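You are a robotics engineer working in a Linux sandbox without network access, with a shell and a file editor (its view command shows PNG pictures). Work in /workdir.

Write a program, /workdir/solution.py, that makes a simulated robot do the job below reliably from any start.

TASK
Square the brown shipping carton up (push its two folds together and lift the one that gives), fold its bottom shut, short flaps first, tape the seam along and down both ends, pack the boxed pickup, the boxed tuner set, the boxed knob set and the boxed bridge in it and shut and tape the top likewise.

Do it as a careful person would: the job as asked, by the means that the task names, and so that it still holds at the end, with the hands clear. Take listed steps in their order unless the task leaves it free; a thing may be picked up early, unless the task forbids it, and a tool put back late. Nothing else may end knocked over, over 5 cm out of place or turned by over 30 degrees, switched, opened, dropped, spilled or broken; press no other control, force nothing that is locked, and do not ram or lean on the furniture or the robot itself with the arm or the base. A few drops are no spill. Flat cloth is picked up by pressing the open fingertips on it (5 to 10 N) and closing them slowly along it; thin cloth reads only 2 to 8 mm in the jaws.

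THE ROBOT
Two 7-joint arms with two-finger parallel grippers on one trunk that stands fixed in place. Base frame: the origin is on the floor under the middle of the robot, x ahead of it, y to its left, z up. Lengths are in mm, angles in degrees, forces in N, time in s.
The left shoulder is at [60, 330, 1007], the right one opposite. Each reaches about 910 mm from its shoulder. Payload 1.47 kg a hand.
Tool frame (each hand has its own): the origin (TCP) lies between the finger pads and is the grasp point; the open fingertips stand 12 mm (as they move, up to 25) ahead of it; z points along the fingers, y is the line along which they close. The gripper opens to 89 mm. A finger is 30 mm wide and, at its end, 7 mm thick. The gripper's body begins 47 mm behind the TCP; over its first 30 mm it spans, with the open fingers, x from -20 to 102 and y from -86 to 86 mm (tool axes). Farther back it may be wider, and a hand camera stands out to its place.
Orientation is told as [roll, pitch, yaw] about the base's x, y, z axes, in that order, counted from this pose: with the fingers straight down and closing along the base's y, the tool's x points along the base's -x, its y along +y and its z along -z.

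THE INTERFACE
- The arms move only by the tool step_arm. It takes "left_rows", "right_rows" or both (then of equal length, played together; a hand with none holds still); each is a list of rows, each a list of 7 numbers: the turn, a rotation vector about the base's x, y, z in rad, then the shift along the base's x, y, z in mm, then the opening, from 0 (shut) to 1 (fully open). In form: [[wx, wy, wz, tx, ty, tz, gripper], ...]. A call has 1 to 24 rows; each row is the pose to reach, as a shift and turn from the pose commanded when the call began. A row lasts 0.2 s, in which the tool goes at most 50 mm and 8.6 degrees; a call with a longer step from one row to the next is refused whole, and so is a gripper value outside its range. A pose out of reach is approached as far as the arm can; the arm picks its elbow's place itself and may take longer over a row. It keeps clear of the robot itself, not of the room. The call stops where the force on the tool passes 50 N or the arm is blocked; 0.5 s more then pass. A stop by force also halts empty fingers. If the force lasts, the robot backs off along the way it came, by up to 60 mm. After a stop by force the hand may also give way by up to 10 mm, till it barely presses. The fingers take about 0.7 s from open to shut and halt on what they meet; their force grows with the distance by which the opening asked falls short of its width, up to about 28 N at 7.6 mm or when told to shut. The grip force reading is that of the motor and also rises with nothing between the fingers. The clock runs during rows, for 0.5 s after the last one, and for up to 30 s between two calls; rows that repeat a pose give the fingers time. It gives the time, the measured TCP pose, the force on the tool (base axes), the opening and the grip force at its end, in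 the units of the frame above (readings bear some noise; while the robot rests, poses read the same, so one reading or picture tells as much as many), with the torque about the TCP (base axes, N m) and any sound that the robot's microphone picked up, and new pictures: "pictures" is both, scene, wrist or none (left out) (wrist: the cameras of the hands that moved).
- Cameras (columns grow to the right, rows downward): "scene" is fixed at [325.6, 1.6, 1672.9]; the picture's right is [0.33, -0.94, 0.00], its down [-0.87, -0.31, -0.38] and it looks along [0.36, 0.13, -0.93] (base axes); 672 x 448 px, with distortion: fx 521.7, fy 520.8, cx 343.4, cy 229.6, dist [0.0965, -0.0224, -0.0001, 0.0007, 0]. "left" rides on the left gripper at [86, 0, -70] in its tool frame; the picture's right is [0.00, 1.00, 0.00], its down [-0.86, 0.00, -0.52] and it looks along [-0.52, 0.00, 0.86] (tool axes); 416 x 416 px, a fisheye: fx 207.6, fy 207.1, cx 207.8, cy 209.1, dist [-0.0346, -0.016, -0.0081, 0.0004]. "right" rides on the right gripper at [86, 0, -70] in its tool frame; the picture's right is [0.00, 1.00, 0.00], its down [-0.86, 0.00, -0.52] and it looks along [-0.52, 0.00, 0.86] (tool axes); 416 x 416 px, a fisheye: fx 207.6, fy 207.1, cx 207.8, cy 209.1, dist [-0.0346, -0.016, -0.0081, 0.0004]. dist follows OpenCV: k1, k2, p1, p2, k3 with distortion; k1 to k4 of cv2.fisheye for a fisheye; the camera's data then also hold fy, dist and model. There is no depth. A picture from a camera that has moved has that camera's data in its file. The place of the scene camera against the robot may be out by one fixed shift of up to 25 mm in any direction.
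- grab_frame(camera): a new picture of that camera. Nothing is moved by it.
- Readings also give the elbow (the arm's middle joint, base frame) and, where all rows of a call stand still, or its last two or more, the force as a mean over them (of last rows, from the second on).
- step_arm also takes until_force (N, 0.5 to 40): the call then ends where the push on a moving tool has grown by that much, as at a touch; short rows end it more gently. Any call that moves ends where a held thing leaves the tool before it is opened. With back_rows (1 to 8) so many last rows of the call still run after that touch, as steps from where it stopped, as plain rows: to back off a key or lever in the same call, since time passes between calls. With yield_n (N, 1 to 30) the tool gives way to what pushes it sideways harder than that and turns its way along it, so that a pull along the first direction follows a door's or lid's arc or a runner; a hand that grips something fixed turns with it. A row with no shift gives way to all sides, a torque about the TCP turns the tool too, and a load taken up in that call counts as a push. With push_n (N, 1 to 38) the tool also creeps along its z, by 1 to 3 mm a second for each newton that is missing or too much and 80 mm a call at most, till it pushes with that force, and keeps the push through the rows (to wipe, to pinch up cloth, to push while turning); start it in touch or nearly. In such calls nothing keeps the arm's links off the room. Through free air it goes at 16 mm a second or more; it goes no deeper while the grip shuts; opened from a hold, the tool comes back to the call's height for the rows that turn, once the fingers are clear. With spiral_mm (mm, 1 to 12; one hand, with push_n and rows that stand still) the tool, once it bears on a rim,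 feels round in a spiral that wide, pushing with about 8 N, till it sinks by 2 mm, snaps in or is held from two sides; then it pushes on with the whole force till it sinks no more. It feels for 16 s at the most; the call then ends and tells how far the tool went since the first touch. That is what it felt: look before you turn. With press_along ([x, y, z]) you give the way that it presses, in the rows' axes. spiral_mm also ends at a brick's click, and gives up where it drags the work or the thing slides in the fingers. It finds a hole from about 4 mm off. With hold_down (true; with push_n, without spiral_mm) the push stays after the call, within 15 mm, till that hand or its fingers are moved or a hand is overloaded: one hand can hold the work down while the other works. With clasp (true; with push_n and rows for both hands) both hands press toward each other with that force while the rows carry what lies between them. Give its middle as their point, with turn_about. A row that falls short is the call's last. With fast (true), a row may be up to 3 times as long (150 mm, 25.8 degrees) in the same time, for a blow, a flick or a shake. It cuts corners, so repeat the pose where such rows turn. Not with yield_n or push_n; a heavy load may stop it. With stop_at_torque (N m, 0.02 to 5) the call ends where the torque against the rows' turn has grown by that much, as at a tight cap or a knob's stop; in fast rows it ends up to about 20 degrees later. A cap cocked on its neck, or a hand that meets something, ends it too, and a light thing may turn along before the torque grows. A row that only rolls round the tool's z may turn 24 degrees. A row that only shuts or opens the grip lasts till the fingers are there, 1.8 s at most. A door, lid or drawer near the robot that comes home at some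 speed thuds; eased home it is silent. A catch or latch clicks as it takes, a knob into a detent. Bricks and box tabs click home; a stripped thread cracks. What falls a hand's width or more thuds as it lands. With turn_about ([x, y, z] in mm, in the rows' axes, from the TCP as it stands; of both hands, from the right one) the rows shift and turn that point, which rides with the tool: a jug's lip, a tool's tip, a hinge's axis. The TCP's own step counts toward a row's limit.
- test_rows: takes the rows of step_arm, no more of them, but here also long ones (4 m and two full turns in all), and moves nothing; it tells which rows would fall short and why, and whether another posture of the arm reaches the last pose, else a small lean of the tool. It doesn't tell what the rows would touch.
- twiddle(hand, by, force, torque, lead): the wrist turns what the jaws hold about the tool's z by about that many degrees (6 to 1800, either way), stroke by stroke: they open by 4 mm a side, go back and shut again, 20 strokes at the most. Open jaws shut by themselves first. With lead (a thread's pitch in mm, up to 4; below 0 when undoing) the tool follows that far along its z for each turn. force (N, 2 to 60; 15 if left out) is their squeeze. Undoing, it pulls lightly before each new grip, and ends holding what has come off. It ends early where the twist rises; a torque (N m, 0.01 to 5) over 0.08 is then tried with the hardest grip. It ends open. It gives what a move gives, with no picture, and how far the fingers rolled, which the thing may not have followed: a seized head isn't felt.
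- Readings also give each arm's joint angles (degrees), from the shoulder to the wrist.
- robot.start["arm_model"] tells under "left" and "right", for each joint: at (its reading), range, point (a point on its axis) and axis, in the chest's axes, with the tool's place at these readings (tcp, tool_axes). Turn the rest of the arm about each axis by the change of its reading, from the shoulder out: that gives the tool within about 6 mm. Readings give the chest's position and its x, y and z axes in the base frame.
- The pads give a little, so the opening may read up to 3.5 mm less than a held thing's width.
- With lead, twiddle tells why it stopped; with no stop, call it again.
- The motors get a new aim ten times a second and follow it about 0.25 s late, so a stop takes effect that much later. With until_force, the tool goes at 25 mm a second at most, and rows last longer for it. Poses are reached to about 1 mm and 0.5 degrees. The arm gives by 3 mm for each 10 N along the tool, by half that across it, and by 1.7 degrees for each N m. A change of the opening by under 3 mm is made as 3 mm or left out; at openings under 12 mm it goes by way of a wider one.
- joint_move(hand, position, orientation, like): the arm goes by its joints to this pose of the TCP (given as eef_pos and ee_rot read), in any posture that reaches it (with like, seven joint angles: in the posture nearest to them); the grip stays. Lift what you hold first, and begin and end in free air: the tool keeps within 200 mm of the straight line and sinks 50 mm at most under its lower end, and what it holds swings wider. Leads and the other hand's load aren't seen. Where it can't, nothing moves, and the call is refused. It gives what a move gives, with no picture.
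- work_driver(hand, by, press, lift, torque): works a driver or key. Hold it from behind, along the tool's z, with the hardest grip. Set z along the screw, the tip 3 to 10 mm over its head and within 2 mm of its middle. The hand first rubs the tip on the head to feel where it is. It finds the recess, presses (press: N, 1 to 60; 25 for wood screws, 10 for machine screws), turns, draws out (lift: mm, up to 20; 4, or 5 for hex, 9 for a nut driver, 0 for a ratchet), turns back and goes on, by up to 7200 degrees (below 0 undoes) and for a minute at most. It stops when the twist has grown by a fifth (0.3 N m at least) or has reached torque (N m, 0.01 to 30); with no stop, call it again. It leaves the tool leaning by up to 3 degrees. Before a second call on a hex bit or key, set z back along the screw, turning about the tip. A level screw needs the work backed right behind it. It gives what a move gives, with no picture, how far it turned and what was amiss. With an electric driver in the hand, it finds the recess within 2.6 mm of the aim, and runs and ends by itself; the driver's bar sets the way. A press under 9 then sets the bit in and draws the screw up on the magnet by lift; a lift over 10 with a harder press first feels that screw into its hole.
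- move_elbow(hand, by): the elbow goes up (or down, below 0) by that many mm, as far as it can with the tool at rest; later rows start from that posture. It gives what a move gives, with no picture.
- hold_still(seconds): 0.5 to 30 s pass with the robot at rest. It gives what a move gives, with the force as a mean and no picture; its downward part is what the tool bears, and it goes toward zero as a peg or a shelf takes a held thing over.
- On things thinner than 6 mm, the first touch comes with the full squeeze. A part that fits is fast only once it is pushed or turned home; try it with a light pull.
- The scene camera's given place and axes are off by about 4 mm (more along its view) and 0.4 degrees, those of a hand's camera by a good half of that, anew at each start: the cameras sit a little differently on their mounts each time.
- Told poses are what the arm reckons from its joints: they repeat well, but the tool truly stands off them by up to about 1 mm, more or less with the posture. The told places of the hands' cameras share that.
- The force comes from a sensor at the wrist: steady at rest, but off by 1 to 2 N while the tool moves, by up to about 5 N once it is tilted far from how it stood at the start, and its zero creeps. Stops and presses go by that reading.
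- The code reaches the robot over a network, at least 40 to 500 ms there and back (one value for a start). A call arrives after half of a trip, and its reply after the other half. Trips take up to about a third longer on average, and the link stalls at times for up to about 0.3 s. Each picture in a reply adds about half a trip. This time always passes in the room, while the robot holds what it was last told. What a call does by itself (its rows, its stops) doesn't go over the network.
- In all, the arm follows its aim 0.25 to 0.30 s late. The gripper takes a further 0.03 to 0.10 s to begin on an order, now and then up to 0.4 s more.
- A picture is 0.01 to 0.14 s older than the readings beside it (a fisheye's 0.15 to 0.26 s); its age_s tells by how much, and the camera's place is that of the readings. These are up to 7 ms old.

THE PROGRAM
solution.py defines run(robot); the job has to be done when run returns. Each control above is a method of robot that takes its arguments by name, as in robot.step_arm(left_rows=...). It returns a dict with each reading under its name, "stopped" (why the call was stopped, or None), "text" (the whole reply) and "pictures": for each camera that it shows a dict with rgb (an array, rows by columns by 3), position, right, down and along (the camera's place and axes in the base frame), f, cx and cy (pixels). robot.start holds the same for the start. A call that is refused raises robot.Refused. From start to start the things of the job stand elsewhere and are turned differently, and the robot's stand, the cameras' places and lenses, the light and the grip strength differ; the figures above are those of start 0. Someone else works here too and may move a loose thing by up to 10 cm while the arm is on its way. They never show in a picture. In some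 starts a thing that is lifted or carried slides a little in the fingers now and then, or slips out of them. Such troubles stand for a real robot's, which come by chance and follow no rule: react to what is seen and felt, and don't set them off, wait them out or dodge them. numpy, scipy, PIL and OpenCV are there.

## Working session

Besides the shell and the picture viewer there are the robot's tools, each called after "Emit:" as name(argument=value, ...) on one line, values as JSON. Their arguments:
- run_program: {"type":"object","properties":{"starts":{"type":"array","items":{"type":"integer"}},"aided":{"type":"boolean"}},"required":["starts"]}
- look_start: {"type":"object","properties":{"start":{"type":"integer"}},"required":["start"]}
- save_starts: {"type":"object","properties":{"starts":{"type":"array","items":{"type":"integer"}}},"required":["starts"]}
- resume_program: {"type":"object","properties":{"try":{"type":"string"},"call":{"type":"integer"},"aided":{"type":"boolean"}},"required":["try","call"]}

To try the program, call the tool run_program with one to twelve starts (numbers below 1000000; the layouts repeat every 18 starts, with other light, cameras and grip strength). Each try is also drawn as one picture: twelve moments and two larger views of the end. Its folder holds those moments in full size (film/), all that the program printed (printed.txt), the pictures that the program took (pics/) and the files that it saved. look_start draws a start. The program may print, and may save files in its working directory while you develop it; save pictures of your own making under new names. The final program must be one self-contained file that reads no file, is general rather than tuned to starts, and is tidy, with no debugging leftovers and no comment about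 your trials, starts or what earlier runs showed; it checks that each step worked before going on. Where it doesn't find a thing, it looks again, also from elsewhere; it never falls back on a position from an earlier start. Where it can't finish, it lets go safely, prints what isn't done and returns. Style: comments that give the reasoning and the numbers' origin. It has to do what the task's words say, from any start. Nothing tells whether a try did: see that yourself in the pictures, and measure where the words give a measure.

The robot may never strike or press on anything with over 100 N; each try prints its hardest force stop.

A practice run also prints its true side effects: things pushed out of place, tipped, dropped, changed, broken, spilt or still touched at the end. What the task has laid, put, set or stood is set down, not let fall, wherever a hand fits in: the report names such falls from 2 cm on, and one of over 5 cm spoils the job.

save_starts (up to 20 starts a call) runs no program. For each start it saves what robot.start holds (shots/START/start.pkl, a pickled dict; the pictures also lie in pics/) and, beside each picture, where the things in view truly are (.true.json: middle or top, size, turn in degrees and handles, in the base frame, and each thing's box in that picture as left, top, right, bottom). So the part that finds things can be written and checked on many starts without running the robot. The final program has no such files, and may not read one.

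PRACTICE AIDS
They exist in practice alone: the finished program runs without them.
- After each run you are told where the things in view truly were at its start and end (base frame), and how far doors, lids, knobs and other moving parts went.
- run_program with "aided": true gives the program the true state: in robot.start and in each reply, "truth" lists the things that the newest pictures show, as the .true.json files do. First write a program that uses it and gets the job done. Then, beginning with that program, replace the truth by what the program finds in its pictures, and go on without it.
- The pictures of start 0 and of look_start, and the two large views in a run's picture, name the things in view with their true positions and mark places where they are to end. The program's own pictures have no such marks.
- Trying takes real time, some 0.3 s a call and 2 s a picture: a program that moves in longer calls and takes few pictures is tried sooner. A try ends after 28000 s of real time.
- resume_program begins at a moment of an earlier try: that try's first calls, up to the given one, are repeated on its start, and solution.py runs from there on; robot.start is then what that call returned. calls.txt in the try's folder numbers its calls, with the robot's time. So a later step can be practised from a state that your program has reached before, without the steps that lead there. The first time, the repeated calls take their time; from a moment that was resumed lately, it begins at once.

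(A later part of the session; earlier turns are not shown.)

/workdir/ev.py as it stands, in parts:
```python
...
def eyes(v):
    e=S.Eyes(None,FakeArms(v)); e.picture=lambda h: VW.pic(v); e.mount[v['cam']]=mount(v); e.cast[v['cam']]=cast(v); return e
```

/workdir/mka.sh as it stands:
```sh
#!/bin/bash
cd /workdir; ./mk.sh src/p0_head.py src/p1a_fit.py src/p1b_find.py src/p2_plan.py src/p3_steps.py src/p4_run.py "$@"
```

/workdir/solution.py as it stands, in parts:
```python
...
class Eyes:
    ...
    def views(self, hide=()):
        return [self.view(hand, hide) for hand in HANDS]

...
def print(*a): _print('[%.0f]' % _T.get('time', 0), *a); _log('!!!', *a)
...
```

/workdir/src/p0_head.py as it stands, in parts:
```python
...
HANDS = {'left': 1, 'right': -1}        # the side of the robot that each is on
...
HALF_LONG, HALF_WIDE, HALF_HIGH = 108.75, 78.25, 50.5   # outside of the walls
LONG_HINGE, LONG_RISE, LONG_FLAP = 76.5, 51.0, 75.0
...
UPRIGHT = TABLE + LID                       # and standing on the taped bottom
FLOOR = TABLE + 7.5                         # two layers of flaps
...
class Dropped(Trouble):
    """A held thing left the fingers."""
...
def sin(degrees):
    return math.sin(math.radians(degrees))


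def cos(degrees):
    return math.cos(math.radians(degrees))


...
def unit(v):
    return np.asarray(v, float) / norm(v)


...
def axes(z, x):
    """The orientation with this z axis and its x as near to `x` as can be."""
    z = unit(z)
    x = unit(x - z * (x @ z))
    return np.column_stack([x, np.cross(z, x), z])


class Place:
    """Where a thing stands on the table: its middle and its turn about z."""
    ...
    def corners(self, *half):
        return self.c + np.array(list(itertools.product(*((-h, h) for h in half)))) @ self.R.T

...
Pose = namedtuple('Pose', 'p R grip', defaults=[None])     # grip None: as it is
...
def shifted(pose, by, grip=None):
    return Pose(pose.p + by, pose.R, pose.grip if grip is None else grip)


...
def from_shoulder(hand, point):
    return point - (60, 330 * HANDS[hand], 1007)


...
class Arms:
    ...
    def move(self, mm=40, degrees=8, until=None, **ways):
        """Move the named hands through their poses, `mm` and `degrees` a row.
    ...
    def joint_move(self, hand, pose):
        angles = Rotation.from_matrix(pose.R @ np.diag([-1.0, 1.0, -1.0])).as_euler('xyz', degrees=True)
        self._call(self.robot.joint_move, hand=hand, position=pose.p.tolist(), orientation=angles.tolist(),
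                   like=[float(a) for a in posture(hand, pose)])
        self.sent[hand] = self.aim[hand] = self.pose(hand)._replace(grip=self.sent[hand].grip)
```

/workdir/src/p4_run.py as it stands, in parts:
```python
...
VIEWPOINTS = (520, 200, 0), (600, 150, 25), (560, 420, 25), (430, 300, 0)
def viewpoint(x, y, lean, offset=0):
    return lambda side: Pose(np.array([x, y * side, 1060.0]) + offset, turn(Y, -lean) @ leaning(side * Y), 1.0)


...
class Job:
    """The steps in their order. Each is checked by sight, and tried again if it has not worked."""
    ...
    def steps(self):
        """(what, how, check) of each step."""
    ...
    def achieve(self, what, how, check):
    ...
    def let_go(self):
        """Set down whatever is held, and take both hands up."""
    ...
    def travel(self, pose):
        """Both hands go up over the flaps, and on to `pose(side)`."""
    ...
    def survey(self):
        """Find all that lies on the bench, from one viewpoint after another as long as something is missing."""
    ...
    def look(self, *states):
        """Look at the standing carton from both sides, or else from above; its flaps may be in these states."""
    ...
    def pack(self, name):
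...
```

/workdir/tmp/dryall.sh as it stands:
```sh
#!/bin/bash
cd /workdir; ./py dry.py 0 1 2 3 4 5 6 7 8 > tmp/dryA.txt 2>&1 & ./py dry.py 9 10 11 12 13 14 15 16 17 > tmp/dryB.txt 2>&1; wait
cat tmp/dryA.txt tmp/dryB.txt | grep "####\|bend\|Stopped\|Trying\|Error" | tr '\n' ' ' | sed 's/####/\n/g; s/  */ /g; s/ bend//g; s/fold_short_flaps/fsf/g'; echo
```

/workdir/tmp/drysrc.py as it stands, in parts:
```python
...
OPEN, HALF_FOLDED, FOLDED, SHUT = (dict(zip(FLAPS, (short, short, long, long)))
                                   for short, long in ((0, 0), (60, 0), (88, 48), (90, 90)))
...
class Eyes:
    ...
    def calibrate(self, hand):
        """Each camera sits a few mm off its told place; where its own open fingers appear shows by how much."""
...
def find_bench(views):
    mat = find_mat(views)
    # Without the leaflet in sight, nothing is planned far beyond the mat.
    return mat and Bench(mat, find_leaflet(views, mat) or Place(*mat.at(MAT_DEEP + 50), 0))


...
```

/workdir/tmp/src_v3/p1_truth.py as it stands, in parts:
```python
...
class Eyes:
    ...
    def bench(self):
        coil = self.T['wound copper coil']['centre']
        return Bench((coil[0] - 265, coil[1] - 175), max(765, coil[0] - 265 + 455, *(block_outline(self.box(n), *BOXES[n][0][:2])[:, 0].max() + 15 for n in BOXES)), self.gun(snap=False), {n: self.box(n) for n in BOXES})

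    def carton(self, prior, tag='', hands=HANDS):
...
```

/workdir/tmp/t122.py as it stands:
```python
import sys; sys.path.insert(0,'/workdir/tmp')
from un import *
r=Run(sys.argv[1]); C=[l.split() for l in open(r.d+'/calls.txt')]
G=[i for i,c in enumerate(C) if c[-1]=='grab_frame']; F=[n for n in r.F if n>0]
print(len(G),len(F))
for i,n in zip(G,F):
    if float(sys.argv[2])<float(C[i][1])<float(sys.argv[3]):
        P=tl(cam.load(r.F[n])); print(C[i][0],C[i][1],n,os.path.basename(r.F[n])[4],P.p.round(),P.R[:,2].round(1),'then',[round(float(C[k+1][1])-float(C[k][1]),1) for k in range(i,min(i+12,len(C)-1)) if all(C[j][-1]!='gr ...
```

```bash
cd /workdir && cp tmp/final_v3.py solution.py; cat > tmp/t132.py <<'E'
import json,glob,sys
for d in sorted(glob.glob('runs/'+sys.argv[1]+'_*')):
    seq={}
    for l in open(d+'/views.jsonl'):
        o=json.loads(l)
        for t in o['truth']:
            if t['name'].startswith('boxed'):
                k=(round(t['centre'][2]),t['tilt'])
                s=seq.setdefault(t['name'][6:],[])
                if k[0]<830 and (not s or s[-1]!=k): s.append(k)
    print(d[5:],seq)
E
./py tmp/t132.py 082; grep -h "   packed" runs/082_*/dev.txt | cut -c1-90; grep -B3 -A7 'no longer' runs/082_start450/dev.txt | cut -c1-150
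```

```text
082_start450 {'pickup': [(758, 0), (765, 0)], 'tuner set': [(757, 0), (764, 0)], 'knob set': [(755, 0), (796, 0)], 'bridge': [(754, 0), (797, 0)]}
082_start451 {'pickup': [(758, 0), (765, 0)], 'tuner set': [(757, 0), (764, 0)], 'knob set': [(755, 0), (796, 0)], 'bridge': [(754, 0), (797, 0)]}
082_start454 {'pickup': [(758, 0), (765, 0)], 'tuner set': [(757, 0), (764, 0)], 'knob set': [(755, 0), (796, 0)], 'bridge': [(754, 0), (797, 0)]}
082_start457 {'pickup': [(758, 0), (765, 0)], 'tuner set': [(757, 0), (764, 0)], 'knob set': [(755, 0), (796, 0)], 'bridge': [(754, 0), (797, 0)]}
082_start458 {'pickup': [(758, 0), (765, 0)], 'tuner set': [(757, 0), (764, 0)], 'knob set': [(755, 0), (796, 0)], 'bridge': [(754, 0), (797, 0)]}
082_start463 {'pickup': [(758, 0), (765, 0)], 'tuner set': [(757, 0), (764, 0)], 'knob set': [(755, 0), (796, 0)], 'bridge': [(754, 0), (797, 0)]}
   packed pickup [0.77, 0.61] ('-0.1 +0.6 +0.9', 765.0, 0)
   packed tuner set [0.72, 0.62] ('+1.6 +0.4 -0.8', 764.0, 0)
   packed knob set [0.68, 0.61] ('+3.7 +1.9 +0.4', 796.0, 0)
   packed bridge [0.77, 0.59] ('+0.9 +0.7 -1.3', 797.0, 0)
   packed pickup [0.8, 0.6] ('-0.5 -0.8 -0.4', 765.0, 0)
   packed tuner set [0.8, 0.64] ('+0.2 -0.4 +0.3', 764.0, 0)
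   packed knob set [0.7, 0.62] ('-0.4 +1.1 -0.7', 796.0, 0)
   packed bridge [0.79, 0.6] ('+0.5 +1.5 -0.4', 797.0, 0)
   packed pickup [0.82, 0.64] ('-1.4 -1.6 +0.5', 765.0, 0)
   packed tuner set [0.71, 0.63] ('+2.2 +0.7 -1.2', 764.0, 0)
   packed knob set [0.71, 0.63] ('+1.3 +0.6 -0.2', 796.0, 0)
   packed bridge [0.8, 0.62] ('+0.1 -0.1 -0.2', 797.0, 0)
   packed pickup [0.76, 0.59] ('+2.5 -0.0 +0.1', 765.0, 0)
   packed tuner set [0.7, 0.61] ('+0.4 +2.6 -1.1', 764.0, 0)
   packed knob set [0.81, 0.64] ('-0.0 +0.0 -0.4', 796.0, 0)
   packed bridge [0.78, 0.59] ('+2.2 +1.8 -1.0', 797.0, 0)
   packed pickup [0.81, 0.64] ('-2.8 +1.4 -0.2', 765.0, 0)
   packed tuner set [0.71, 0.61] ('+3.9 +1.1 -0.7', 764.0, 0)
   packed knob set [0.8, 0.64] ('-2.2 -1.0 -0.2', 796.0, 0)
   packed bridge [0.76, 0.59] ('-3.4 +0.1 +0.1', 797.0, 0)
   packed pickup [0.73, 0.72] ('+0.8 +1.3 +1.1', 765.0, 0)
   packed tuner set [0.81, 0.64] ('-4.7 -0.1 +0.8', 764.0, 0)
   packed knob set [0.73, 0.63] ('+1.6 -0.3 -0.4', 796.0, 0)
   packed bridge [0.77, 0.6] ('-2.3 +1.4 -0.1', 797.0, 0)
386 _ach.survey._blind.spot box bridge (825, -76) turned 13 [0.72, 0.72, 0.61] err +0.1 -2.0 +1.3 t1.7
405 _ach.pack.fetch.approach._blind.spot box pickup (740, 311) turned 75 [0.76, 0.76, 0.76] err -1.8 +0.7 +0.2 t1.7
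408 _ach.pack.fetch.approach._blind.spot box pickup (699, 267) turned 74 [0.82, 0.82, 0.77] err -2.2 +0.7 -0.0 t1.7
!!! Trying to pack the pickup: the pickup is no longer where it was.
421 _ach.survey._blind.spot gun  (569, -253) turned 0 [0.68, 0.68] err -1.0 -1.9 +0.2 t0.5
421 _ach.survey._blind.spot box pickup (698, 270) turned 74 [0.76, 0.76, 0.76] err +0.0 +2.6 +0.4 t2.1
421 _ach.survey._blind.spot box tuner set (821, 186) turned -99 [0.73, 0.73, 0.69] err -0.1 -1.5 +0.4 t1.5
421 _ach.survey._blind.spot box knob set (636, 279) turned 81 [0.76, 0.76, 0.72] err -0.4 +1.9 -0.3 t1.5
421 _ach.survey._blind.spot box bridge (825, -76) turned 13 [0.71, 0.71, 0.62] err +0.1 -2.0 +1.3 t1.8
436 _ach.pack.fetch.approach._blind.spot box pickup (700, 268) turned 74 [0.75, 0.75, 0.75] err -0.6 +0.1 +0.4 t1.7
439 _ach.pack.fetch.approach._blind.spot box pickup (700, 269) turned 74 [0.76, 0.76, 0.76] err -0.3 +0.1 -0.0 t1.6
```

```bash
cd /workdir && cat > src/p9_drop.py <<'E'


# ---- dev only: boxes well to the side of the carton are laid on a narrow side
_fetch = Job.fetch; _dropped = set()
def _tumble(self, name):
    box = self.bench.boxes[name]
    hand = _fetch(self, name); arms = self.arms
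    if name not in _dropped and abs(box.c[1] - self.carton.c[1]) > 175:
        _dropped.add(name)
        p = arms.aim[hand]; out = unit(from_shoulder(hand, box.c) * (1, 1, 0)); side = np.cross(Z, out)
        side *= np.sign(side @ p.R[:, 0])
        R = axes(cos(12) * out - sin(12) * Z, side); c = box.c * (1, 1, 0) - 30 * out - 15 * side
        try:
            arms.joint_move(hand, Pose(c + 1000 * Z, R))
            arms.move(mm=20, **{hand: Pose(c + 815 * Z, R)})
        except Trouble as t: print('dev', t)
        arms.holding[hand] = None
        arms.move(**{hand: [shifted(arms.aim[hand], 0, 1.0)] * 3 + [shifted(arms.aim[hand], -60 * out + 10 * Z, 1.0), shifted(arms.aim[hand], -60 * out + 200 * Z, 1.0)]})
        arms.joint_move(hand, viewpoint(520, 250, 0)(HANDS[hand]))
        raise Dropped('dev drop of the ' + name, box.c)
    return hand
def _pack(self, name, pack=Job.pack):
    try: pack(self, name)
    except Dropped: raise
Job.fetch = _tumble
E
./mka.sh src/p9_dev.py src/p9_drop.py
```

```text
built
```

Emit:
run_program(starts=[468,472,471,469], aided=true)

```text
start 468: the program ran to its end; ended at 836 s after 410 calls; force stops 0; side effects: none; picture: runs/083_start468/film.png
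truly, at the start (base frame, mm): boxed pickup middle [758.0, 323.0, 758.0], turned 79.0 degrees; brown shipping carton inside top [570.0, 120.0, 818.0], turned -90.0 degrees; boxed tuner set middle [822.0, 186.0, 757.0], turned -99.0 degrees; boxed knob set middle [638.0, 279.0, 755.0], turned 81.0 degrees; boxed bridge middle [824.0, -74.0, 754.0], turned 12.0 degrees; brown shipping carton back bottom flap middle [526.0, -30.0, 751.0], turned to 0.0 degrees (shut 90.0, open 0.0); brown shipping carton back wall middle [615.0, -30.0, 751.0], turned to 178.0 degrees (shut 90.0, open 0.0); red tape gun middle [613.0, -232.0, 769.0], turned 0.0 degrees; wound copper coil middle [705.0, 500.0, 746.0], turned -90.0 degrees; brown shipping carton front bottom flap middle [526.0, 120.0, 742.0], turned to 0.0 degrees (shut 90.0, open 0.0); brown shipping carton left bottom flap middle [530.0, 150.0, 748.0], turned to 0.0 degrees (shut 90.0, open 0.0); brown shipping carton back top flap middle [704.0, -30.0, 751.0], turned to 0.0 degrees (shut 90.0, open 0.0); brown shipping carton left wall middle [615.0, 150.0, 748.0], turned to 2.0 degrees (shut 90.0, open 0.0); flat ceramic magnet middle [755.0, 500.0, 743.0], turned -90.0 degrees; brown shipping carton left top flap middle [700.0, 150.0, 748.0], turned to 0.0 degrees (shut 90.0, open 0.0); brass baseplate middle [720.0, 630.0, 749.0], turned -90.0 degrees
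truly, at the end (base frame, mm): brown shipping carton middle [559.0, 135.0, 792.0], turned -7.0 degrees; brown shipping carton right top flap middle [620.0, 50.0, 839.0], turned to 90.0 degrees (shut 90.0, open 0.0); brown shipping carton back top flap middle [550.0, 20.0, 843.0], turned to 90.3 degrees (shut 90.0, open 0.0); brown shipping carton left top flap middle [484.0, 68.0, 839.0], turned to 90.0 degrees (shut 90.0, open 0.0); brown shipping carton right wall middle [658.0, 46.0, 792.0], turned to 88.2 degrees (shut 90.0, open 0.0); brown shipping carton left wall middle [446.0, 71.0, 792.0], turned to 88.2 degrees (shut 90.0, open 0.0); brown shipping carton front top flap middle [554.0, 97.0, 843.0], turned to 90.3 degrees (shut 90.0, open 0.0); brown shipping carton back wall middle [546.0, -18.0, 792.0], turned to 91.8 degrees (shut 90.0, open 0.0); red tape gun middle [612.0, -230.0, 769.0], turned 1.0 degrees; carton leaflet middle [1004.0, 30.0, 873.0], turned -90.0 degrees
truly, parts that move: brown shipping carton back bottom flap turns from 90 (shut) to 0 (open) degrees: 0 at the start, -0.2 to 90.3 on the way, 90 at the end; brown shipping carton back wall turns from 90 (shut) to 0 (open) degrees: 178 at the start, 45 to 178 on the way, 91.8 at the end; brown shipping carton front bottom flap turns from 90 (shut) to 0 (open) degrees: 0 at the start, 0 to 90.3 on the way, 90 at the end; brown shipping carton left bottom flap turns from 90 (shut) to 0 (open) degrees: 0 at the start, 0 to 123.3 on the way, 89.7 at the end; brown shipping carton back top flap turns from 90 (shut) to 0 (open) degrees: 0 at the start, -1.5 to 90.3 on the way, 90.3 at the end; brown shipping carton left wall turns from 90 (shut) to 0 (open) degrees: 2 at the start, 2 to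 135 on the way, 88.2 at the end; brown shipping carton left top flap turns from 90 (shut) to 0 (open) degrees: 0 at the start, 0 to 109.5 on the way, 90 at the end; brown shipping carton front top flap turns from 90 (shut) to 0 (open) degrees: 0 at the start, -1.5 to 90.3 on the way, 90.3 at the end
[337] dev refused: it found no way there; nothing moved
[337] Trying to pack the pickup: the left hand fell short of its pose.
[492] dev refused: it found no way there; nothing moved
[492] Trying to pack the knob set: dev drop of the knob set.

start 472: the program ran to its end; ended at 707 s after 391 calls; force stops 0; side effects: none; picture: runs/083_start472/film.png
truly, at the start (base frame, mm): boxed pickup middle [758.0, 165.0, 758.0], turned -164.0 degrees; brown shipping carton inside top [613.0, 30.0, 818.0], turned 98.0 degrees; boxed tuner set middle [781.0, -78.0, 757.0], turned -122.0 degrees; boxed knob set middle [564.0, -168.0, 755.0], turned 90.0 degrees; boxed bridge middle [670.0, -233.0, 754.0], turned -12.0 degrees; brown shipping carton back wall middle [548.0, 172.0, 751.0], turned to 178.0 degrees (shut 90.0, open 0.0); brown shipping carton back bottom flap middle [636.0, 184.0, 751.0], turned to 0.0 degrees (shut 90.0, open 0.0); brown shipping carton back top flap middle [460.0, 159.0, 751.0], turned to 0.0 degrees (shut 90.0, open 0.0); wound copper coil middle [655.0, 350.0, 746.0], turned -90.0 degrees; brown shipping carton front bottom flap middle [657.0, 36.0, 742.0], turned to 0.0 degrees (shut 90.0, open 0.0); flat ceramic magnet middle [705.0, 350.0, 743.0], turned -90.0 degrees; brown shipping carton left wall middle [573.0, -6.0, 748.0], turned to 2.0 degrees (shut 90.0, open 0.0); brown shipping carton front top flap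 middle [481.0, 11.0, 742.0], turned to 0.0 degrees (shut 90.0, open 0.0); brown shipping carton left bottom flap middle [657.0, 6.0, 748.0], turned to 0.0 degrees (shut 90.0, open 0.0); brown shipping carton left top flap middle [489.0, -19.0, 748.0], turned to 0.0 degrees (shut 90.0, open 0.0); red tape gun middle [585.0, -388.0, 769.0], turned -4.0 degrees
truly, at the end (base frame, mm): brown shipping carton middle [497.0, -35.0, 792.0], turned 175.0 degrees; brown shipping carton left top flap middle [571.0, 35.0, 839.0], turned to 89.9 degrees (shut 90.0, open 0.0); brown shipping carton front top flap middle [500.0, 3.0, 843.0], turned to 90.1 degrees (shut 90.0, open 0.0); brown shipping carton left wall middle [609.0, 32.0, 792.0], turned to 88.6 degrees (shut 90.0, open 0.0); brown shipping carton right top flap middle [434.0, 49.0, 839.0], turned to 89.9 degrees (shut 90.0, open 0.0); brown shipping carton right wall middle [396.0, 52.0, 792.0], turned to 88.6 degrees (shut 90.0, open 0.0); brown shipping carton back top flap middle [504.0, 81.0, 843.0], turned to 90.2 degrees (shut 90.0, open 0.0); brown shipping carton back wall middle [508.0, 119.0, 792.0], turned to 91.4 degrees (shut 90.0, open 0.0); carton leaflet middle [965.0, -81.0, 873.0], turned -84.0 degrees; red tape gun middle [584.0, -386.0, 769.0], turned -4.0 degrees; wound copper coil middle [655.0, 350.0, 746.0], turned -90.0 degrees
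truly, parts that move: brown shipping carton back wall turns from 90 (shut) to 0 (open) degrees: 178 at the start, 45 to 178 on the way, 91.4 at the end; brown shipping carton back bottom flap turns from 90 (shut) to 0 (open) degrees: 0 at the start, 0 to 90.3 on the way, 90 at the end; brown shipping carton back top flap turns from 90 (shut) to 0 (open) degrees: 0 at the start, -0.9 to 90.2 on the way, 90.2 at the end; brown shipping carton front bottom flap turns from 90 (shut) to 0 (open) degrees: 0 at the start, 0 to 90.3 on the way, 90 at the end; brown shipping carton left wall turns from 90 (shut) to 0 (open) degrees: 2 at the start, 2 to 135 on the way, 88.6 at the end; brown shipping carton front top flap turns from 90 (shut) to 0 (open) degrees: 0 at the start, -1 to 90.2 on the way, 90.1 at the end; brown shipping carton left bottom flap turns from 90 (shut) to 0 (open) degrees: 0 at the start, 0 to 122.7 on the way, 89.7 at the end; brown shipping carton left top flap turns from 90 (shut) to 0 (open) degrees: 0 at the start, 0 to 110.4 on the way, 89.9 at the end
[427] dev refused: it found no way there; nothing moved
[427] Trying to pack the knob set: dev drop of the knob set.
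[488] dev refused: it found no way there; nothing moved
[488] Trying to pack the bridge: dev drop of the bridge.

start 471: the program ran to its end; ended at 678 s after 359 calls; force stops 0; side effects: none; picture: runs/083_start471/film.png
truly, at the start (base frame, mm): boxed pickup middle [625.0, 246.0, 758.0], turned -153.0 degrees; brown shipping carton inside top [365.0, 166.0, 818.0], turned -102.0 degrees; boxed tuner set middle [688.0, 113.0, 757.0], turned 88.0 degrees; boxed knob set middle [555.0, -67.0, 755.0], turned 111.0 degrees; boxed bridge middle [694.0, -188.0, 754.0], turned -118.0 degrees; brown shipping carton back top flap middle [466.0, -8.0, 751.0], turned to 0.0 degrees (shut 90.0, open 0.0); red tape gun middle [396.0, -257.0, 769.0], turned -4.0 degrees; brown shipping carton back wall middle [379.0, 11.0, 751.0], turned to 178.0 degrees (shut 90.0, open 0.0); brown shipping carton back bottom flap middle [292.0, 29.0, 751.0], turned to 0.0 degrees (shut 90.0, open 0.0); brown shipping carton left wall middle [415.0, 187.0, 748.0], turned to 2.0 degrees (shut 90.0, open 0.0); brown shipping carton left bottom flap middle [332.0, 204.0, 748.0], turned to 0.0 degrees (shut 90.0, open 0.0); brown shipping carton front top flap middle [496.0, 139.0, 742.0], turned to 0.0 degrees (shut 90.0, open 0.0); brown shipping carton front bottom flap middle [322.0, 175.0, 742.0], turned to 0.0 degrees (shut 90.0, open 0.0); brown shipping carton left top flap middle [498.0, 169.0, 748.0], turned to 0.0 degrees (shut 90.0, open 0.0); wound copper coil middle [505.0, 450.0, 746.0], turned -90.0 degrees; flat ceramic magnet middle [555.0, 450.0, 743.0], turned -90.0 degrees
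truly, at the end (base frame, mm): brown shipping carton middle [425.0, 195.0, 792.0], turned -2.0 degrees; brown shipping carton right top flap middle [494.0, 115.0, 839.0], turned to 89.8 degrees (shut 90.0, open 0.0); brown shipping carton back top flap middle [427.0, 80.0, 843.0], turned to 90.1 degrees (shut 90.0, open 0.0); brown shipping carton right wall middle [532.0, 115.0, 792.0], turned to 87.8 degrees (shut 90.0, open 0.0); brown shipping carton left top flap middle [357.0, 122.0, 839.0], turned to 89.8 degrees (shut 90.0, open 0.0); brown shipping carton left wall middle [318.0, 121.0, 792.0], turned to 87.8 degrees (shut 90.0, open 0.0); brown shipping carton front top flap middle [424.0, 157.0, 843.0], turned to 90.1 degrees (shut 90.0, open 0.0); brown shipping carton back wall middle [426.0, 42.0, 792.0], turned to 92.2 degrees (shut 90.0, open 0.0); carton leaflet middle [853.0, 94.0, 873.0], turned -90.0 degrees; red tape gun middle [393.0, -256.0, 769.0], turned -4.0 degrees; steel pole piece middle [711.0, 402.0, 756.0], turned -90.0 degrees
truly, parts that move: brown shipping carton back top flap turns from 90 (shut) to 0 (open) degrees: 0 at the start, -1.1 to 90.2 on the way, 90.1 at the end; brown shipping carton back wall turns from 90 (shut) to 0 (open) degrees: 178 at the start, 45 to 178 on the way, 92.2 at the end; brown shipping carton back bottom flap turns from 90 (shut) to 0 (open) degrees: 0 at the start, -0.5 to 90.3 on the way, 90 at the end; brown shipping carton left wall turns from 90 (shut) to 0 (open) degrees: 2 at the start, 2 to 135 on the way, 87.8 at the end; brown shipping carton left bottom flap turns from 90 (shut) to 0 (open) degrees: 0 at the start, 0 to 123.5 on the way, 89.7 at the end; brown shipping carton front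 top flap turns from 90 (shut) to 0 (open) degrees: 0 at the start, -1.3 to 90.1 on the way, 90.1 at the end; brown shipping carton front bottom flap turns from 90 (shut) to 0 (open) degrees: 0 at the start, -0.5 to 90.3 on the way, 90 at the end; brown shipping carton left top flap turns from 90 (shut) to 0 (open) degrees: 0 at the start, 0 to 108 on the way, 89.8 at the end
[372] dev refused: it found no way there; nothing moved
[372] Trying to pack the knob set: dev drop of the knob set.
[454] dev refused: it found no way there; nothing moved
[454] Trying to pack the bridge: the right hand fell short of its pose.

start 469: the program ran to its end; ended at 744 s after 354 calls; force stops 0; side effects: none; picture: runs/083_start469/film.png
truly, at the start (base frame, mm): boxed pickup middle [736.0, 196.0, 758.0], turned -135.0 degrees; brown shipping carton inside top [492.0, 23.0, 818.0], turned -114.0 degrees; boxed tuner set middle [604.0, 268.0, 757.0], turned -77.0 degrees; boxed knob set middle [732.0, 52.0, 755.0], turned 118.0 degrees; boxed bridge middle [710.0, -127.0, 754.0], turned -95.0 degrees; brown shipping carton back wall middle [471.0, -132.0, 751.0], turned to 178.0 degrees (shut 90.0, open 0.0); brown shipping carton back bottom flap middle [390.0, -95.0, 751.0], turned to 0.0 degrees (shut 90.0, open 0.0); brown shipping carton back top flap middle [552.0, -168.0, 751.0], turned to 0.0 degrees (shut 90.0, open 0.0); brown shipping carton front bottom flap middle [452.0, 42.0, 742.0], turned to 0.0 degrees (shut 90.0, open 0.0); brown shipping carton left wall middle [545.0, 32.0, 748.0], turned to 2.0 degrees (shut 90.0, open 0.0); brown shipping carton left bottom flap middle [468.0, 67.0, 748.0], turned to 0.0 degrees (shut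 90.0, open 0.0); brown shipping carton front top flap middle [614.0, -32.0, 742.0], turned to 0.0 degrees (shut 90.0, open 0.0); brown shipping carton left top flap middle [622.0, -3.0, 748.0], turned to 0.0 degrees (shut 90.0, open 0.0); red tape gun middle [578.0, -278.0, 769.0], turned 1.0 degrees
truly, at the end (base frame, mm): brown shipping carton middle [513.0, 118.0, 792.0], turned -7.0 degrees; brown shipping carton right top flap middle [574.0, 33.0, 839.0], turned to 90.0 degrees (shut 90.0, open 0.0); brown shipping carton back top flap middle [504.0, 3.0, 843.0], turned to 90.2 degrees (shut 90.0, open 0.0); brown shipping carton right wall middle [612.0, 29.0, 792.0], turned to 88.3 degrees (shut 90.0, open 0.0); brown shipping carton left top flap middle [438.0, 50.0, 839.0], turned to 90.0 degrees (shut 90.0, open 0.0); brown shipping carton left wall middle [400.0, 53.0, 792.0], turned to 88.3 degrees (shut 90.0, open 0.0); brown shipping carton front top flap middle [508.0, 80.0, 843.0], turned to 90.3 degrees (shut 90.0, open 0.0); brown shipping carton back wall middle [499.0, -35.0, 792.0], turned to 91.7 degrees (shut 90.0, open 0.0); red tape gun middle [576.0, -277.0, 769.0], turned 0.0 degrees; carton leaflet middle [940.0, -26.0, 873.0], turned -86.0 degrees
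truly, parts that move: brown shipping carton back wall turns from 90 (shut) to 0 (open) degrees: 178 at the start, 45 to 178 on the way, 91.7 at the end; brown shipping carton back bottom flap turns from 90 (shut) to 0 (open) degrees: 0 at the start, -0.9 to 90.2 on the way, 90 at the end; brown shipping carton back top flap turns from 90 (shut) to 0 (open) degrees: 0 at the start, -0.5 to 90.3 on the way, 90.2 at the end; brown shipping carton front bottom flap turns from 90 (shut) to 0 (open) degrees: 0 at the start, -1.9 to 90.3 on the way, 90 at the end; brown shipping carton left wall turns from 90 (shut) to 0 (open) degrees: 2 at the start, 2 to 135 on the way, 88.3 at the end; brown shipping carton left bottom flap turns from 90 (shut) to 0 (open) degrees: 0 at the start, 0 to 127.1 on the way, 89.7 at the end; brown shipping carton front top flap turns from 90 (shut) to 0 (open) degrees: 0 at the start, -0.5 to 90.3 on the way, 90.3 at the end; brown shipping carton left top flap turns from 90 (shut) to 0 (open) degrees: 0 at the start, 0 to 109 on the way, 90 at the end
[382] dev refused: it found no way there; nothing moved
[382] Trying to pack the tuner set: dev drop of the tuner set.
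```

```bash
cd /workdir && cp tmp/final_v3.py solution.py; ./py tmp/t132.py 083; grep -n "def way_to" -A48 src/p2_plan.py | sed -n 1,62p
```

```text
083_start468 {'pickup': [(758, 0), (765, 0)], 'tuner set': [(757, 0), (764, 0)], 'knob set': [(755, 0), (796, 0)], 'bridge': [(754, 0), (797, 0)]}
083_start469 {'pickup': [(758, 0), (765, 0)], 'tuner set': [(757, 0), (764, 0)], 'knob set': [(755, 0), (796, 0)], 'bridge': [(754, 0), (797, 0)]}
083_start471 {'pickup': [(758, 0), (765, 0)], 'tuner set': [(757, 0), (764, 0)], 'knob set': [(755, 0), (796, 0)], 'bridge': [(754, 0), (797, 0)]}
083_start472 {'pickup': [(758, 0), (765, 0)], 'tuner set': [(757, 0), (764, 0)], 'knob set': [(755, 0), (796, 0)], 'bridge': [(754, 0), (797, 0)]}
128:    def way_to(self, name, carton):
129-        """(hand, pose, None) to grasp a box, (hand, pose, last pose) to slide it first, or None.
130-
131-        Leaning jaws reach farther, but hold a box by its edges only. So it is rather slid to
132-        where they can be upright. Only if no such `neat` way is free may the jaws lean, and
133-        may a box be slid so that it nudges another.
134-        """
135-        for neat in (True, False):
136-            grasp = self.pick(self.boxes[name], carton, neat)
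137-            way = (*grasp[1:], None) if grasp and grasp[0] > 4 else self.pull(name, carton, neat)
138-            if way:
139-                return way
140-        return None
141-
142-    def hand_room(self, pose, carton=None, but=None):
143-        """How far the hand stays from all but the box, or the gun's handle, that it goes for."""
144-        points = hand_outline(pose)
145-        gaps = [Place(*self.gun.at(ROLL[0], -ROLL[1]), self.gun.yaw).gap(points, 52, 55, GUN_HALF),
146-                self.before_leaflet(points)]
147-        gaps += [box.gap(points, *box.size / 2) for name, box in self.boxes.items() if name != but]
148-        if but != 'gun':
149-            gaps.append(Place(*self.gun.at(42, -14), self.gun.yaw).gap(points, 154, 31, GUN_HALF))
150-        if carton:
151-            gaps.append(carton.gap(points, HALF_LONG + 3, HALF_WIDE + 3, LONG_RISE + LONG_FLAP))
152-        return min(gaps)
153-
154-    def gun_is_ready(self, carton):
155-        """Whether the gun lies so that the right hand can roll it up for work."""
156-        gun = self.gun
157-        return (abs(wrap(gun.yaw)) < 30 and (carton.c - gun.c) @ carton.u > HALF_WIDE + 100
158-                and norm(from_shoulder('right', gun.c)[:2]) < 615)
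159-
160:    def way_to_gun(self, carton):
161-        """(grasp, goal) to bring a gun that isn't ready to the table's right edge, or None."""
162-        gun, ways = self.gun, []
163-        # With its camera away from the tip, the hand can't turn it all the way at one go.
164-        for (camera, yaw), lean in itertools.product(((1, 5), (-1, 40)), (0, 18, -18, 35, -35)):
165-            pose = Pose(gun.c + 3 * Z, leaning(camera * gun.e, lean), 0.6)
166-            room = min(self.hand_room(pose, carton, 'gun'), hand_outline(pose)[9:, 2].min() - TABLE)
167-            if room > 2 and stretch('right', pose) < 630 and abs(twist('right', pose)) < 150:
168-                goal = Place(np.clip(self.front + 150, 430, 480), self.area[0][1] + 95, gun.c[2], yaw)
169-                ways.append(((pose, goal), 10 * camera - abs(lean)))
170-        return best_of(ways, -math.inf) if (gun.c - carton.c) @ carton.u < 0 else None
171-
172-    def tightness(self, *poses):
173-        """A cost for poses of a hand that have less than 15 mm of room."""
174-        return sum(2 * max(0, 15 - self.hand_room(pose)) for pose in poses)
175-
176-    def pick(self, box, carton, neat):
177-        """(room, hand, pose) of the best grasp across the box, or None."""
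178-        long, wide, high = box.size
179-        best = None
180-        # Over 12 degrees, the higher finger would miss the box's side.
181-        for hand, side, lean in itertools.product(HANDS, (1, -1), (0,) if neat else (0, 6, 12)):
182-            home = -unit(from_shoulder(hand, box.c) * (1, 1, 0))
183-            R = turn(np.cross(Z, home), lean) @ leaning(side * box.e)
184-            pose = tips(box.at(side * (HAND_BACK - long / 2), 0, high / 2 - GRIP_DEPTH), R, wide / JAWS)
185-            pose = Pose(pose.p, R, (wide + 20) / JAWS)
186-            if stretch(hand, pose) < 634 and abs(twist(hand, pose)) < 165 and stretch(hand, packing_pose(carton)) < 638:
187-                room = self.hand_room(pose, carton, box.name)
188-                merit = min(room, 20) - 0.3 * lean - 0.005 * stretch(hand, pose)
189-                if best is None or merit > best[0]:
```

```bash
cd /workdir && tail -3 runs/073_start516/calls.txt; cut -c1-160 runs/073_start516/printed.txt | sort | uniq -c | head; grep -n "def find_bench" -A22 src/p1b_find.py src/p2_plan.py | cut -d- -f3- | cut -c1-150; grep -n "class Bench" -A16 src/p2_plan.py | cut -c1-150; ./py tmp/t122.py 073_start516 300 420 | cut -c1-140 | head -12
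```

```text
411 720.4 s step_arm
412 720.5 s grab_frame
413 720.7 s grab_frame
      1 Stopped: eight tries to pack the bridge failed. Not done: pack the bridge; fold the short top flaps; fold the long top flaps; tape the top; put the gun back.
      7 Trying to pack the bridge: not to be seen: bridge.
      1 Trying to pack the bridge: the bridge left the right hand.
      1 Trying to pack the tuner set: the tuner set is no longer where it was.
      1 Trying to pack the tuner set: the tuner set left the left hand.
src/p2_plan.py:241:def find_bench(views):
    mat = find_mat(views)
    # Without the leaflet in sight, nothing is planned far beyond the mat.
    return mat and Bench(mat, find_leaflet(views, mat) or Place(*mat.at(MAT_DEEP + 50), 0))
36:class Bench:
37-    """What stands on the table, as last seen."""
38-
39-    def __init__(self, mat, leaflet):
40-        # The table ends 25 mm before the mat and 20 to its right; to its left lie loose guitar parts.
41-        self.front, self.left = mat.c[0] - MAT_DEEP, mat.c[1] + MAT_WIDE
42-        self.area = (self.front - 25, mat.c[1] - MAT_WIDE - 20), (max(leaflet.c[0], mat.c[0] + MAT_DEEP) + 30, self.left + 170)
43-        self.leaflet = leaflet
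44-        self.gun, self.boxes = None, dict.fromkeys(BOXES)       # the boxes that are still to be packed
45-
46-    def before_leaflet(self, points):
47-        """The room between points and the leaflet. It leans back, and is 424 wide with nothing to its right."""
48-        to_foot = self.leaflet.c - points
49-        return np.min(np.maximum(to_foot @ (self.leaflet.e - 0.2 * Z), to_foot @ self.leaflet.u - 240))
50-
51-    def box_outlines(self, but=None):
52-        return [block_outline(box, *box.size[:2]) for name, box in self.boxes.items() if name != but]
144 144
157 300.1 188 r [ 470. -118. 1008.] [ 0.1  0.4 -0.9] then [2.4, 1.9, 1.3]
161 305.9 192 l [454. 195. 890.] [-0. -0. -1.] then [1.5]
163 307.5 194 l [454. 196. 816.] [-0. -0. -1.] then [1.3, 1.8, 1.9, 2.7, 3.7]
169 319.1 201 l [463. -14. 999.] [-0. -0. -1.] then []
170 319.3 202 r [ 384. -232. 1022.] [ 0.1  0.3 -0.9] then [1.7, 6.0, 1.5, 3.0, 1.3, 1.3, 1.4, 2.9]
179 338.6 212 l [ 466.  -15. 1001.] [ 0. -0. -1.] then []
180 338.8 213 r [ 384. -232. 1022.] [ 0.1  0.3 -0.9] then [3.4, 1.4]
183 343.8 216 l [739.  59. 890.] [ 0.2 -0.1 -1. ] then [1.4]
185 345.4 219 l [739.  59. 834.] [ 0.2 -0.1 -1. ] then [1.2, 2.0, 0.9, 0.9, 1.4, 2.0]
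192 354.0 226 l [ 709.   59. 1000.] [ 0.2 -0.1 -1. ] then [5.9, 1.5]
195 361.5 229 l [698.  61. 890.] [-0. -0. -1.] then [1.7]
```

```bash
cd /workdir && cat > src/p9_res.py <<'E'


def run(robot):
    job = Job(robot); arms = job.arms
    job.carton = Place(460, -14, UPRIGHT, -6)
    job.travel(viewpoint(*VIEWPOINTS[0]))
    for hand in HANDS: job.eyes.calibrate(hand)
    views = job.eyes.views([job.carton.corners(HALF_LONG, HALF_WIDE, LONG_RISE + LONG_FLAP)])
    job.bench = find_bench(views)
    job.bench.boxes = {'bridge': None}
    job.grasp = arms.aim['right']; job.levels = {1: FLOOR + 64, -1: FLOOR + 36}
    job.look(OPEN)
    job.survey(); job.gun.home = job.bench.gun
    b = job.bench.boxes['bridge']; print(job.unseen, b, b and b.size, job.carton)
    to_do = job.steps()[9:]
    for step in to_do: job.achieve(*step)
    job.let_go()
E
./mka.sh src/p9_dev.py src/p9_res.py
```

```text
built
```

Emit:
resume_program(try="073_start516", call=413, aided=true)

```text
start 516: the program ran to its end; ended at 965 s after 138 calls; force stops 0; side effects: none; picture: runs/084_start516/film.png
truly, at the start (base frame, mm): boxed pickup middle [462.0, 179.0, 758.0], turned -64.0 degrees; brown shipping carton inside top [469.0, 3.0, 818.0], turned -91.0 degrees; boxed tuner set middle [742.0, 54.0, 757.0], turned -7.0 degrees; boxed knob set middle [764.0, 165.0, 755.0], turned -137.0 degrees; boxed bridge middle [778.0, -106.0, 754.0], turned 68.0 degrees; brown shipping carton back bottom flap middle [422.0, -146.0, 751.0], turned to 0.0 degrees (shut 90.0, open 0.0); brown shipping carton back wall middle [511.0, -148.0, 751.0], turned to 178.0 degrees (shut 90.0, open 0.0); brown shipping carton back top flap middle [600.0, -149.0, 751.0],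 turned to 0.0 degrees (shut 90.0, open 0.0); brown shipping carton front bottom flap middle [425.0, 4.0, 742.0], turned to 0.0 degrees (shut 90.0, open 0.0); brown shipping carton left bottom flap middle [429.0, 34.0, 748.0], turned to 0.0 degrees (shut 90.0, open 0.0); brown shipping carton left wall middle [514.0, 32.0, 748.0], turned to 2.0 degrees (shut 90.0, open 0.0); brown shipping carton front top flap middle [602.0, 1.0, 742.0], turned to 0.0 degrees (shut 90.0, open 0.0); red tape gun middle [599.0, -379.0, 769.0], turned 1.0 degrees; brown shipping carton left top flap middle [599.0, 31.0, 748.0], turned to 0.0 degrees (shut 90.0, open 0.0); wound copper coil middle [605.0, 350.0, 746.0], turned -90.0 degrees; flat ceramic magnet middle [655.0, 350.0, 743.0], turned -90.0 degrees
truly, at the end (base frame, mm): brown shipping carton middle [509.0, 53.0, 792.0], turned -13.0 degrees; brown shipping carton right top flap middle [561.0, -39.0, 839.0], turned to 90.0 degrees (shut 90.0, open 0.0); brown shipping carton back top flap middle [488.0, -60.0, 843.0], turned to 90.3 degrees (shut 90.0, open 0.0); brown shipping carton right wall middle [598.0, -46.0, 792.0], turned to 87.7 degrees (shut 90.0, open 0.0); brown shipping carton left top flap middle [428.0, -5.0, 839.0], turned to 90.0 degrees (shut 90.0, open 0.0); brown shipping carton left wall middle [390.0, 2.0, 792.0], turned to 87.7 degrees (shut 90.0, open 0.0); brown shipping carton front top flap middle [500.0, 16.0, 843.0], turned to 90.3 degrees (shut 90.0, open 0.0); brown shipping carton back wall middle [480.0, -98.0, 792.0], turned to 92.3 degrees (shut 90.0, open 0.0); red tape gun middle [597.0, -375.0, 769.0], turned 1.0 degrees; carton leaflet middle [960.0, -92.0, 873.0], turned -85.0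 degrees
truly, parts that move: brown shipping carton back bottom flap turns from 90 (shut) to 0 (open) degrees: 0 at the start, -1.2 to 90.3 on the way, 90 at the end; brown shipping carton back wall turns from 90 (shut) to 0 (open) degrees: 178 at the start, 45 to 178 on the way, 92.3 at the end; brown shipping carton back top flap turns from 90 (shut) to 0 (open) degrees: 0 at the start, -0.7 to 90.3 on the way, 90.3 at the end; brown shipping carton front bottom flap turns from 90 (shut) to 0 (open) degrees: 0 at the start, -2 to 90.3 on the way, 90 at the end; brown shipping carton left bottom flap turns from 90 (shut) to 0 (open) degrees: 0 at the start, 0 to 124.8 on the way, 89.7 at the end; brown shipping carton left wall turns from 90 (shut) to 0 (open) degrees: 2 at the start, 2 to 135 on the way, 87.7 at the end; brown shipping carton front top flap turns from 90 (shut) to 0 (open) degrees: 0 at the start, 0 to 90.3 on the way, 90.3 at the end; brown shipping carton left top flap turns from 90 (shut) to 0 (open) degrees: 0 at the start, 0 to 94.2 on the way, 90 at the end
[735] [] (658, -111) turned 78 [88. 28. 48.] (491, -20) turned -14
```

```bash
cd /workdir && ./py tmp/t132.py 084; sed -n 1,22p runs/084_start516/dev.txt | cut -c1-170; ./mka.sh && cp solution.py tmp/final_v4.py && rm -rf tmp/src_v4 && mkdir tmp/src_v4 && cp src/p[0-4]*.py tmp/src_v4/ && tmp/dryall.sh | cut -c1-90 | grep -i "stopped\|trying\|error"; wc -l solution.py; md5sum solution.py; grep -n "truth\|open(" solution.py
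```

```text
084_start516 {'pickup': [(765, 0)], 'tuner set': [(764, 0)], 'knob set': [(796, 0)], 'bridge': [(764, 90), (807, 90)]}
725 look.see carton  ((491, -20) turned -14, [0, 0]) [0.34, 0.25] err +1.0 -0.3 -0.6 z792 tilt90 backB=90 frontB=90 leftB=90 leftW=88 t0.9
729 survey.spot gun  (555, -394) turned 2 [0.7] err -0.6 -0.1 +0.5 t0.4
729 survey.spot box bridge None [0.61, 0.57, 0.55] true (656, -112) turned 79 t1.8
729 survey.spot box bridge None [0.61, 0.57, 0.55] true (656, -112) turned 79 t1.8
735 survey.spot box bridge (658, -111) turned 78 [0.66, 0.59, 0.56] err +1.6 -2.1 -1.2 t2.4
!!! [] (658, -111) turned 78 [88. 28. 48.] (491, -20) turned -14
== pack the bridge 735.4
746 _ach.pack.fetch.approach.spot box bridge (657, -109) turned 78 [0.73, 0.73, 0.71] err +2.9 -0.6 -0.8 t1.5
749 _ach.pack.fetch.approach.spot box bridge (657, -112) turned 78 [0.75, 0.73, 0.71] err +0.7 -1.2 -0.8 t1.5
758 _ach.pack.fetch.spot box bridge (688, -109) turned 79 [0.71, 0.71, 0.63] err +2.3 -0.8 +0.0 t1.7
765 _ach.pack.fetch.approach.spot box bridge (687, -110) turned 79 [0.7, 0.7, 0.7] err +0.6 +0.2 -0.4 t1.4
768 _ach.pack.fetch.approach.spot box bridge (687, -111) turned 79 [0.73, 0.73, 0.72] err +0.0 +0.2 -0.4 t1.4
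780 _ach.pack.stow.see carton  ((492, -20) turned -12, [0, 0]) [0.38] err +2.0 -0.1 +0.8 z792 tilt90 backB=90 frontB=90 leftB=90 leftW=88 rightB=90 t0.6
796 _ach.packed.see carton  ((490, -21) turned -13, [0, 0]) [0.38] err +1.0 -1.3 -0.0 z792 tilt90 backB=90 frontB=90 leftB=90 leftW=88 rightB=90 t0.7
   packed bridge [0.75, 0.59] ('-0.9 -1.6 -0.2', 807.0, 90)
== fold the short top flaps 796.0
801 _ach.fold_short.look.see carton  ((492, -21) turned -12, [0, 0]) [0.36, 0.32] err +2.8 -0.3 +0.9 z792 tilt90 backB=90 frontB=90 leftB=90 leftW=88 rightB=90 t1.2
834 _ach.creased.look.see carton  ((494, -22) turned -13, [60, 0]) [0.33, 0.31, 0.24] err +3.1 -0.1 +0.0 z792 tilt90 backB=90 frontB=90 leftB=90 leftT=49 leftW=88 rightB=
834 _ach.creased.bends flap_angle far 58   t0.0
834 _ach.creased.bends flap_angle near 50   t0.0
== fold the long top flaps 834.1
857 _ach.creased.look.see carton  ((492, -23) turned -13, [88, 48]) [0.4, 0.31, 0.31] err +1.6 -1.1 +0.3 z792 tilt90 backB=90 backT=52 frontB=90 frontT=43 leftB=90 leftT=
built
2200 solution.py
863d91afa1f568d59cf926ca0a8a13df  solution.py
```

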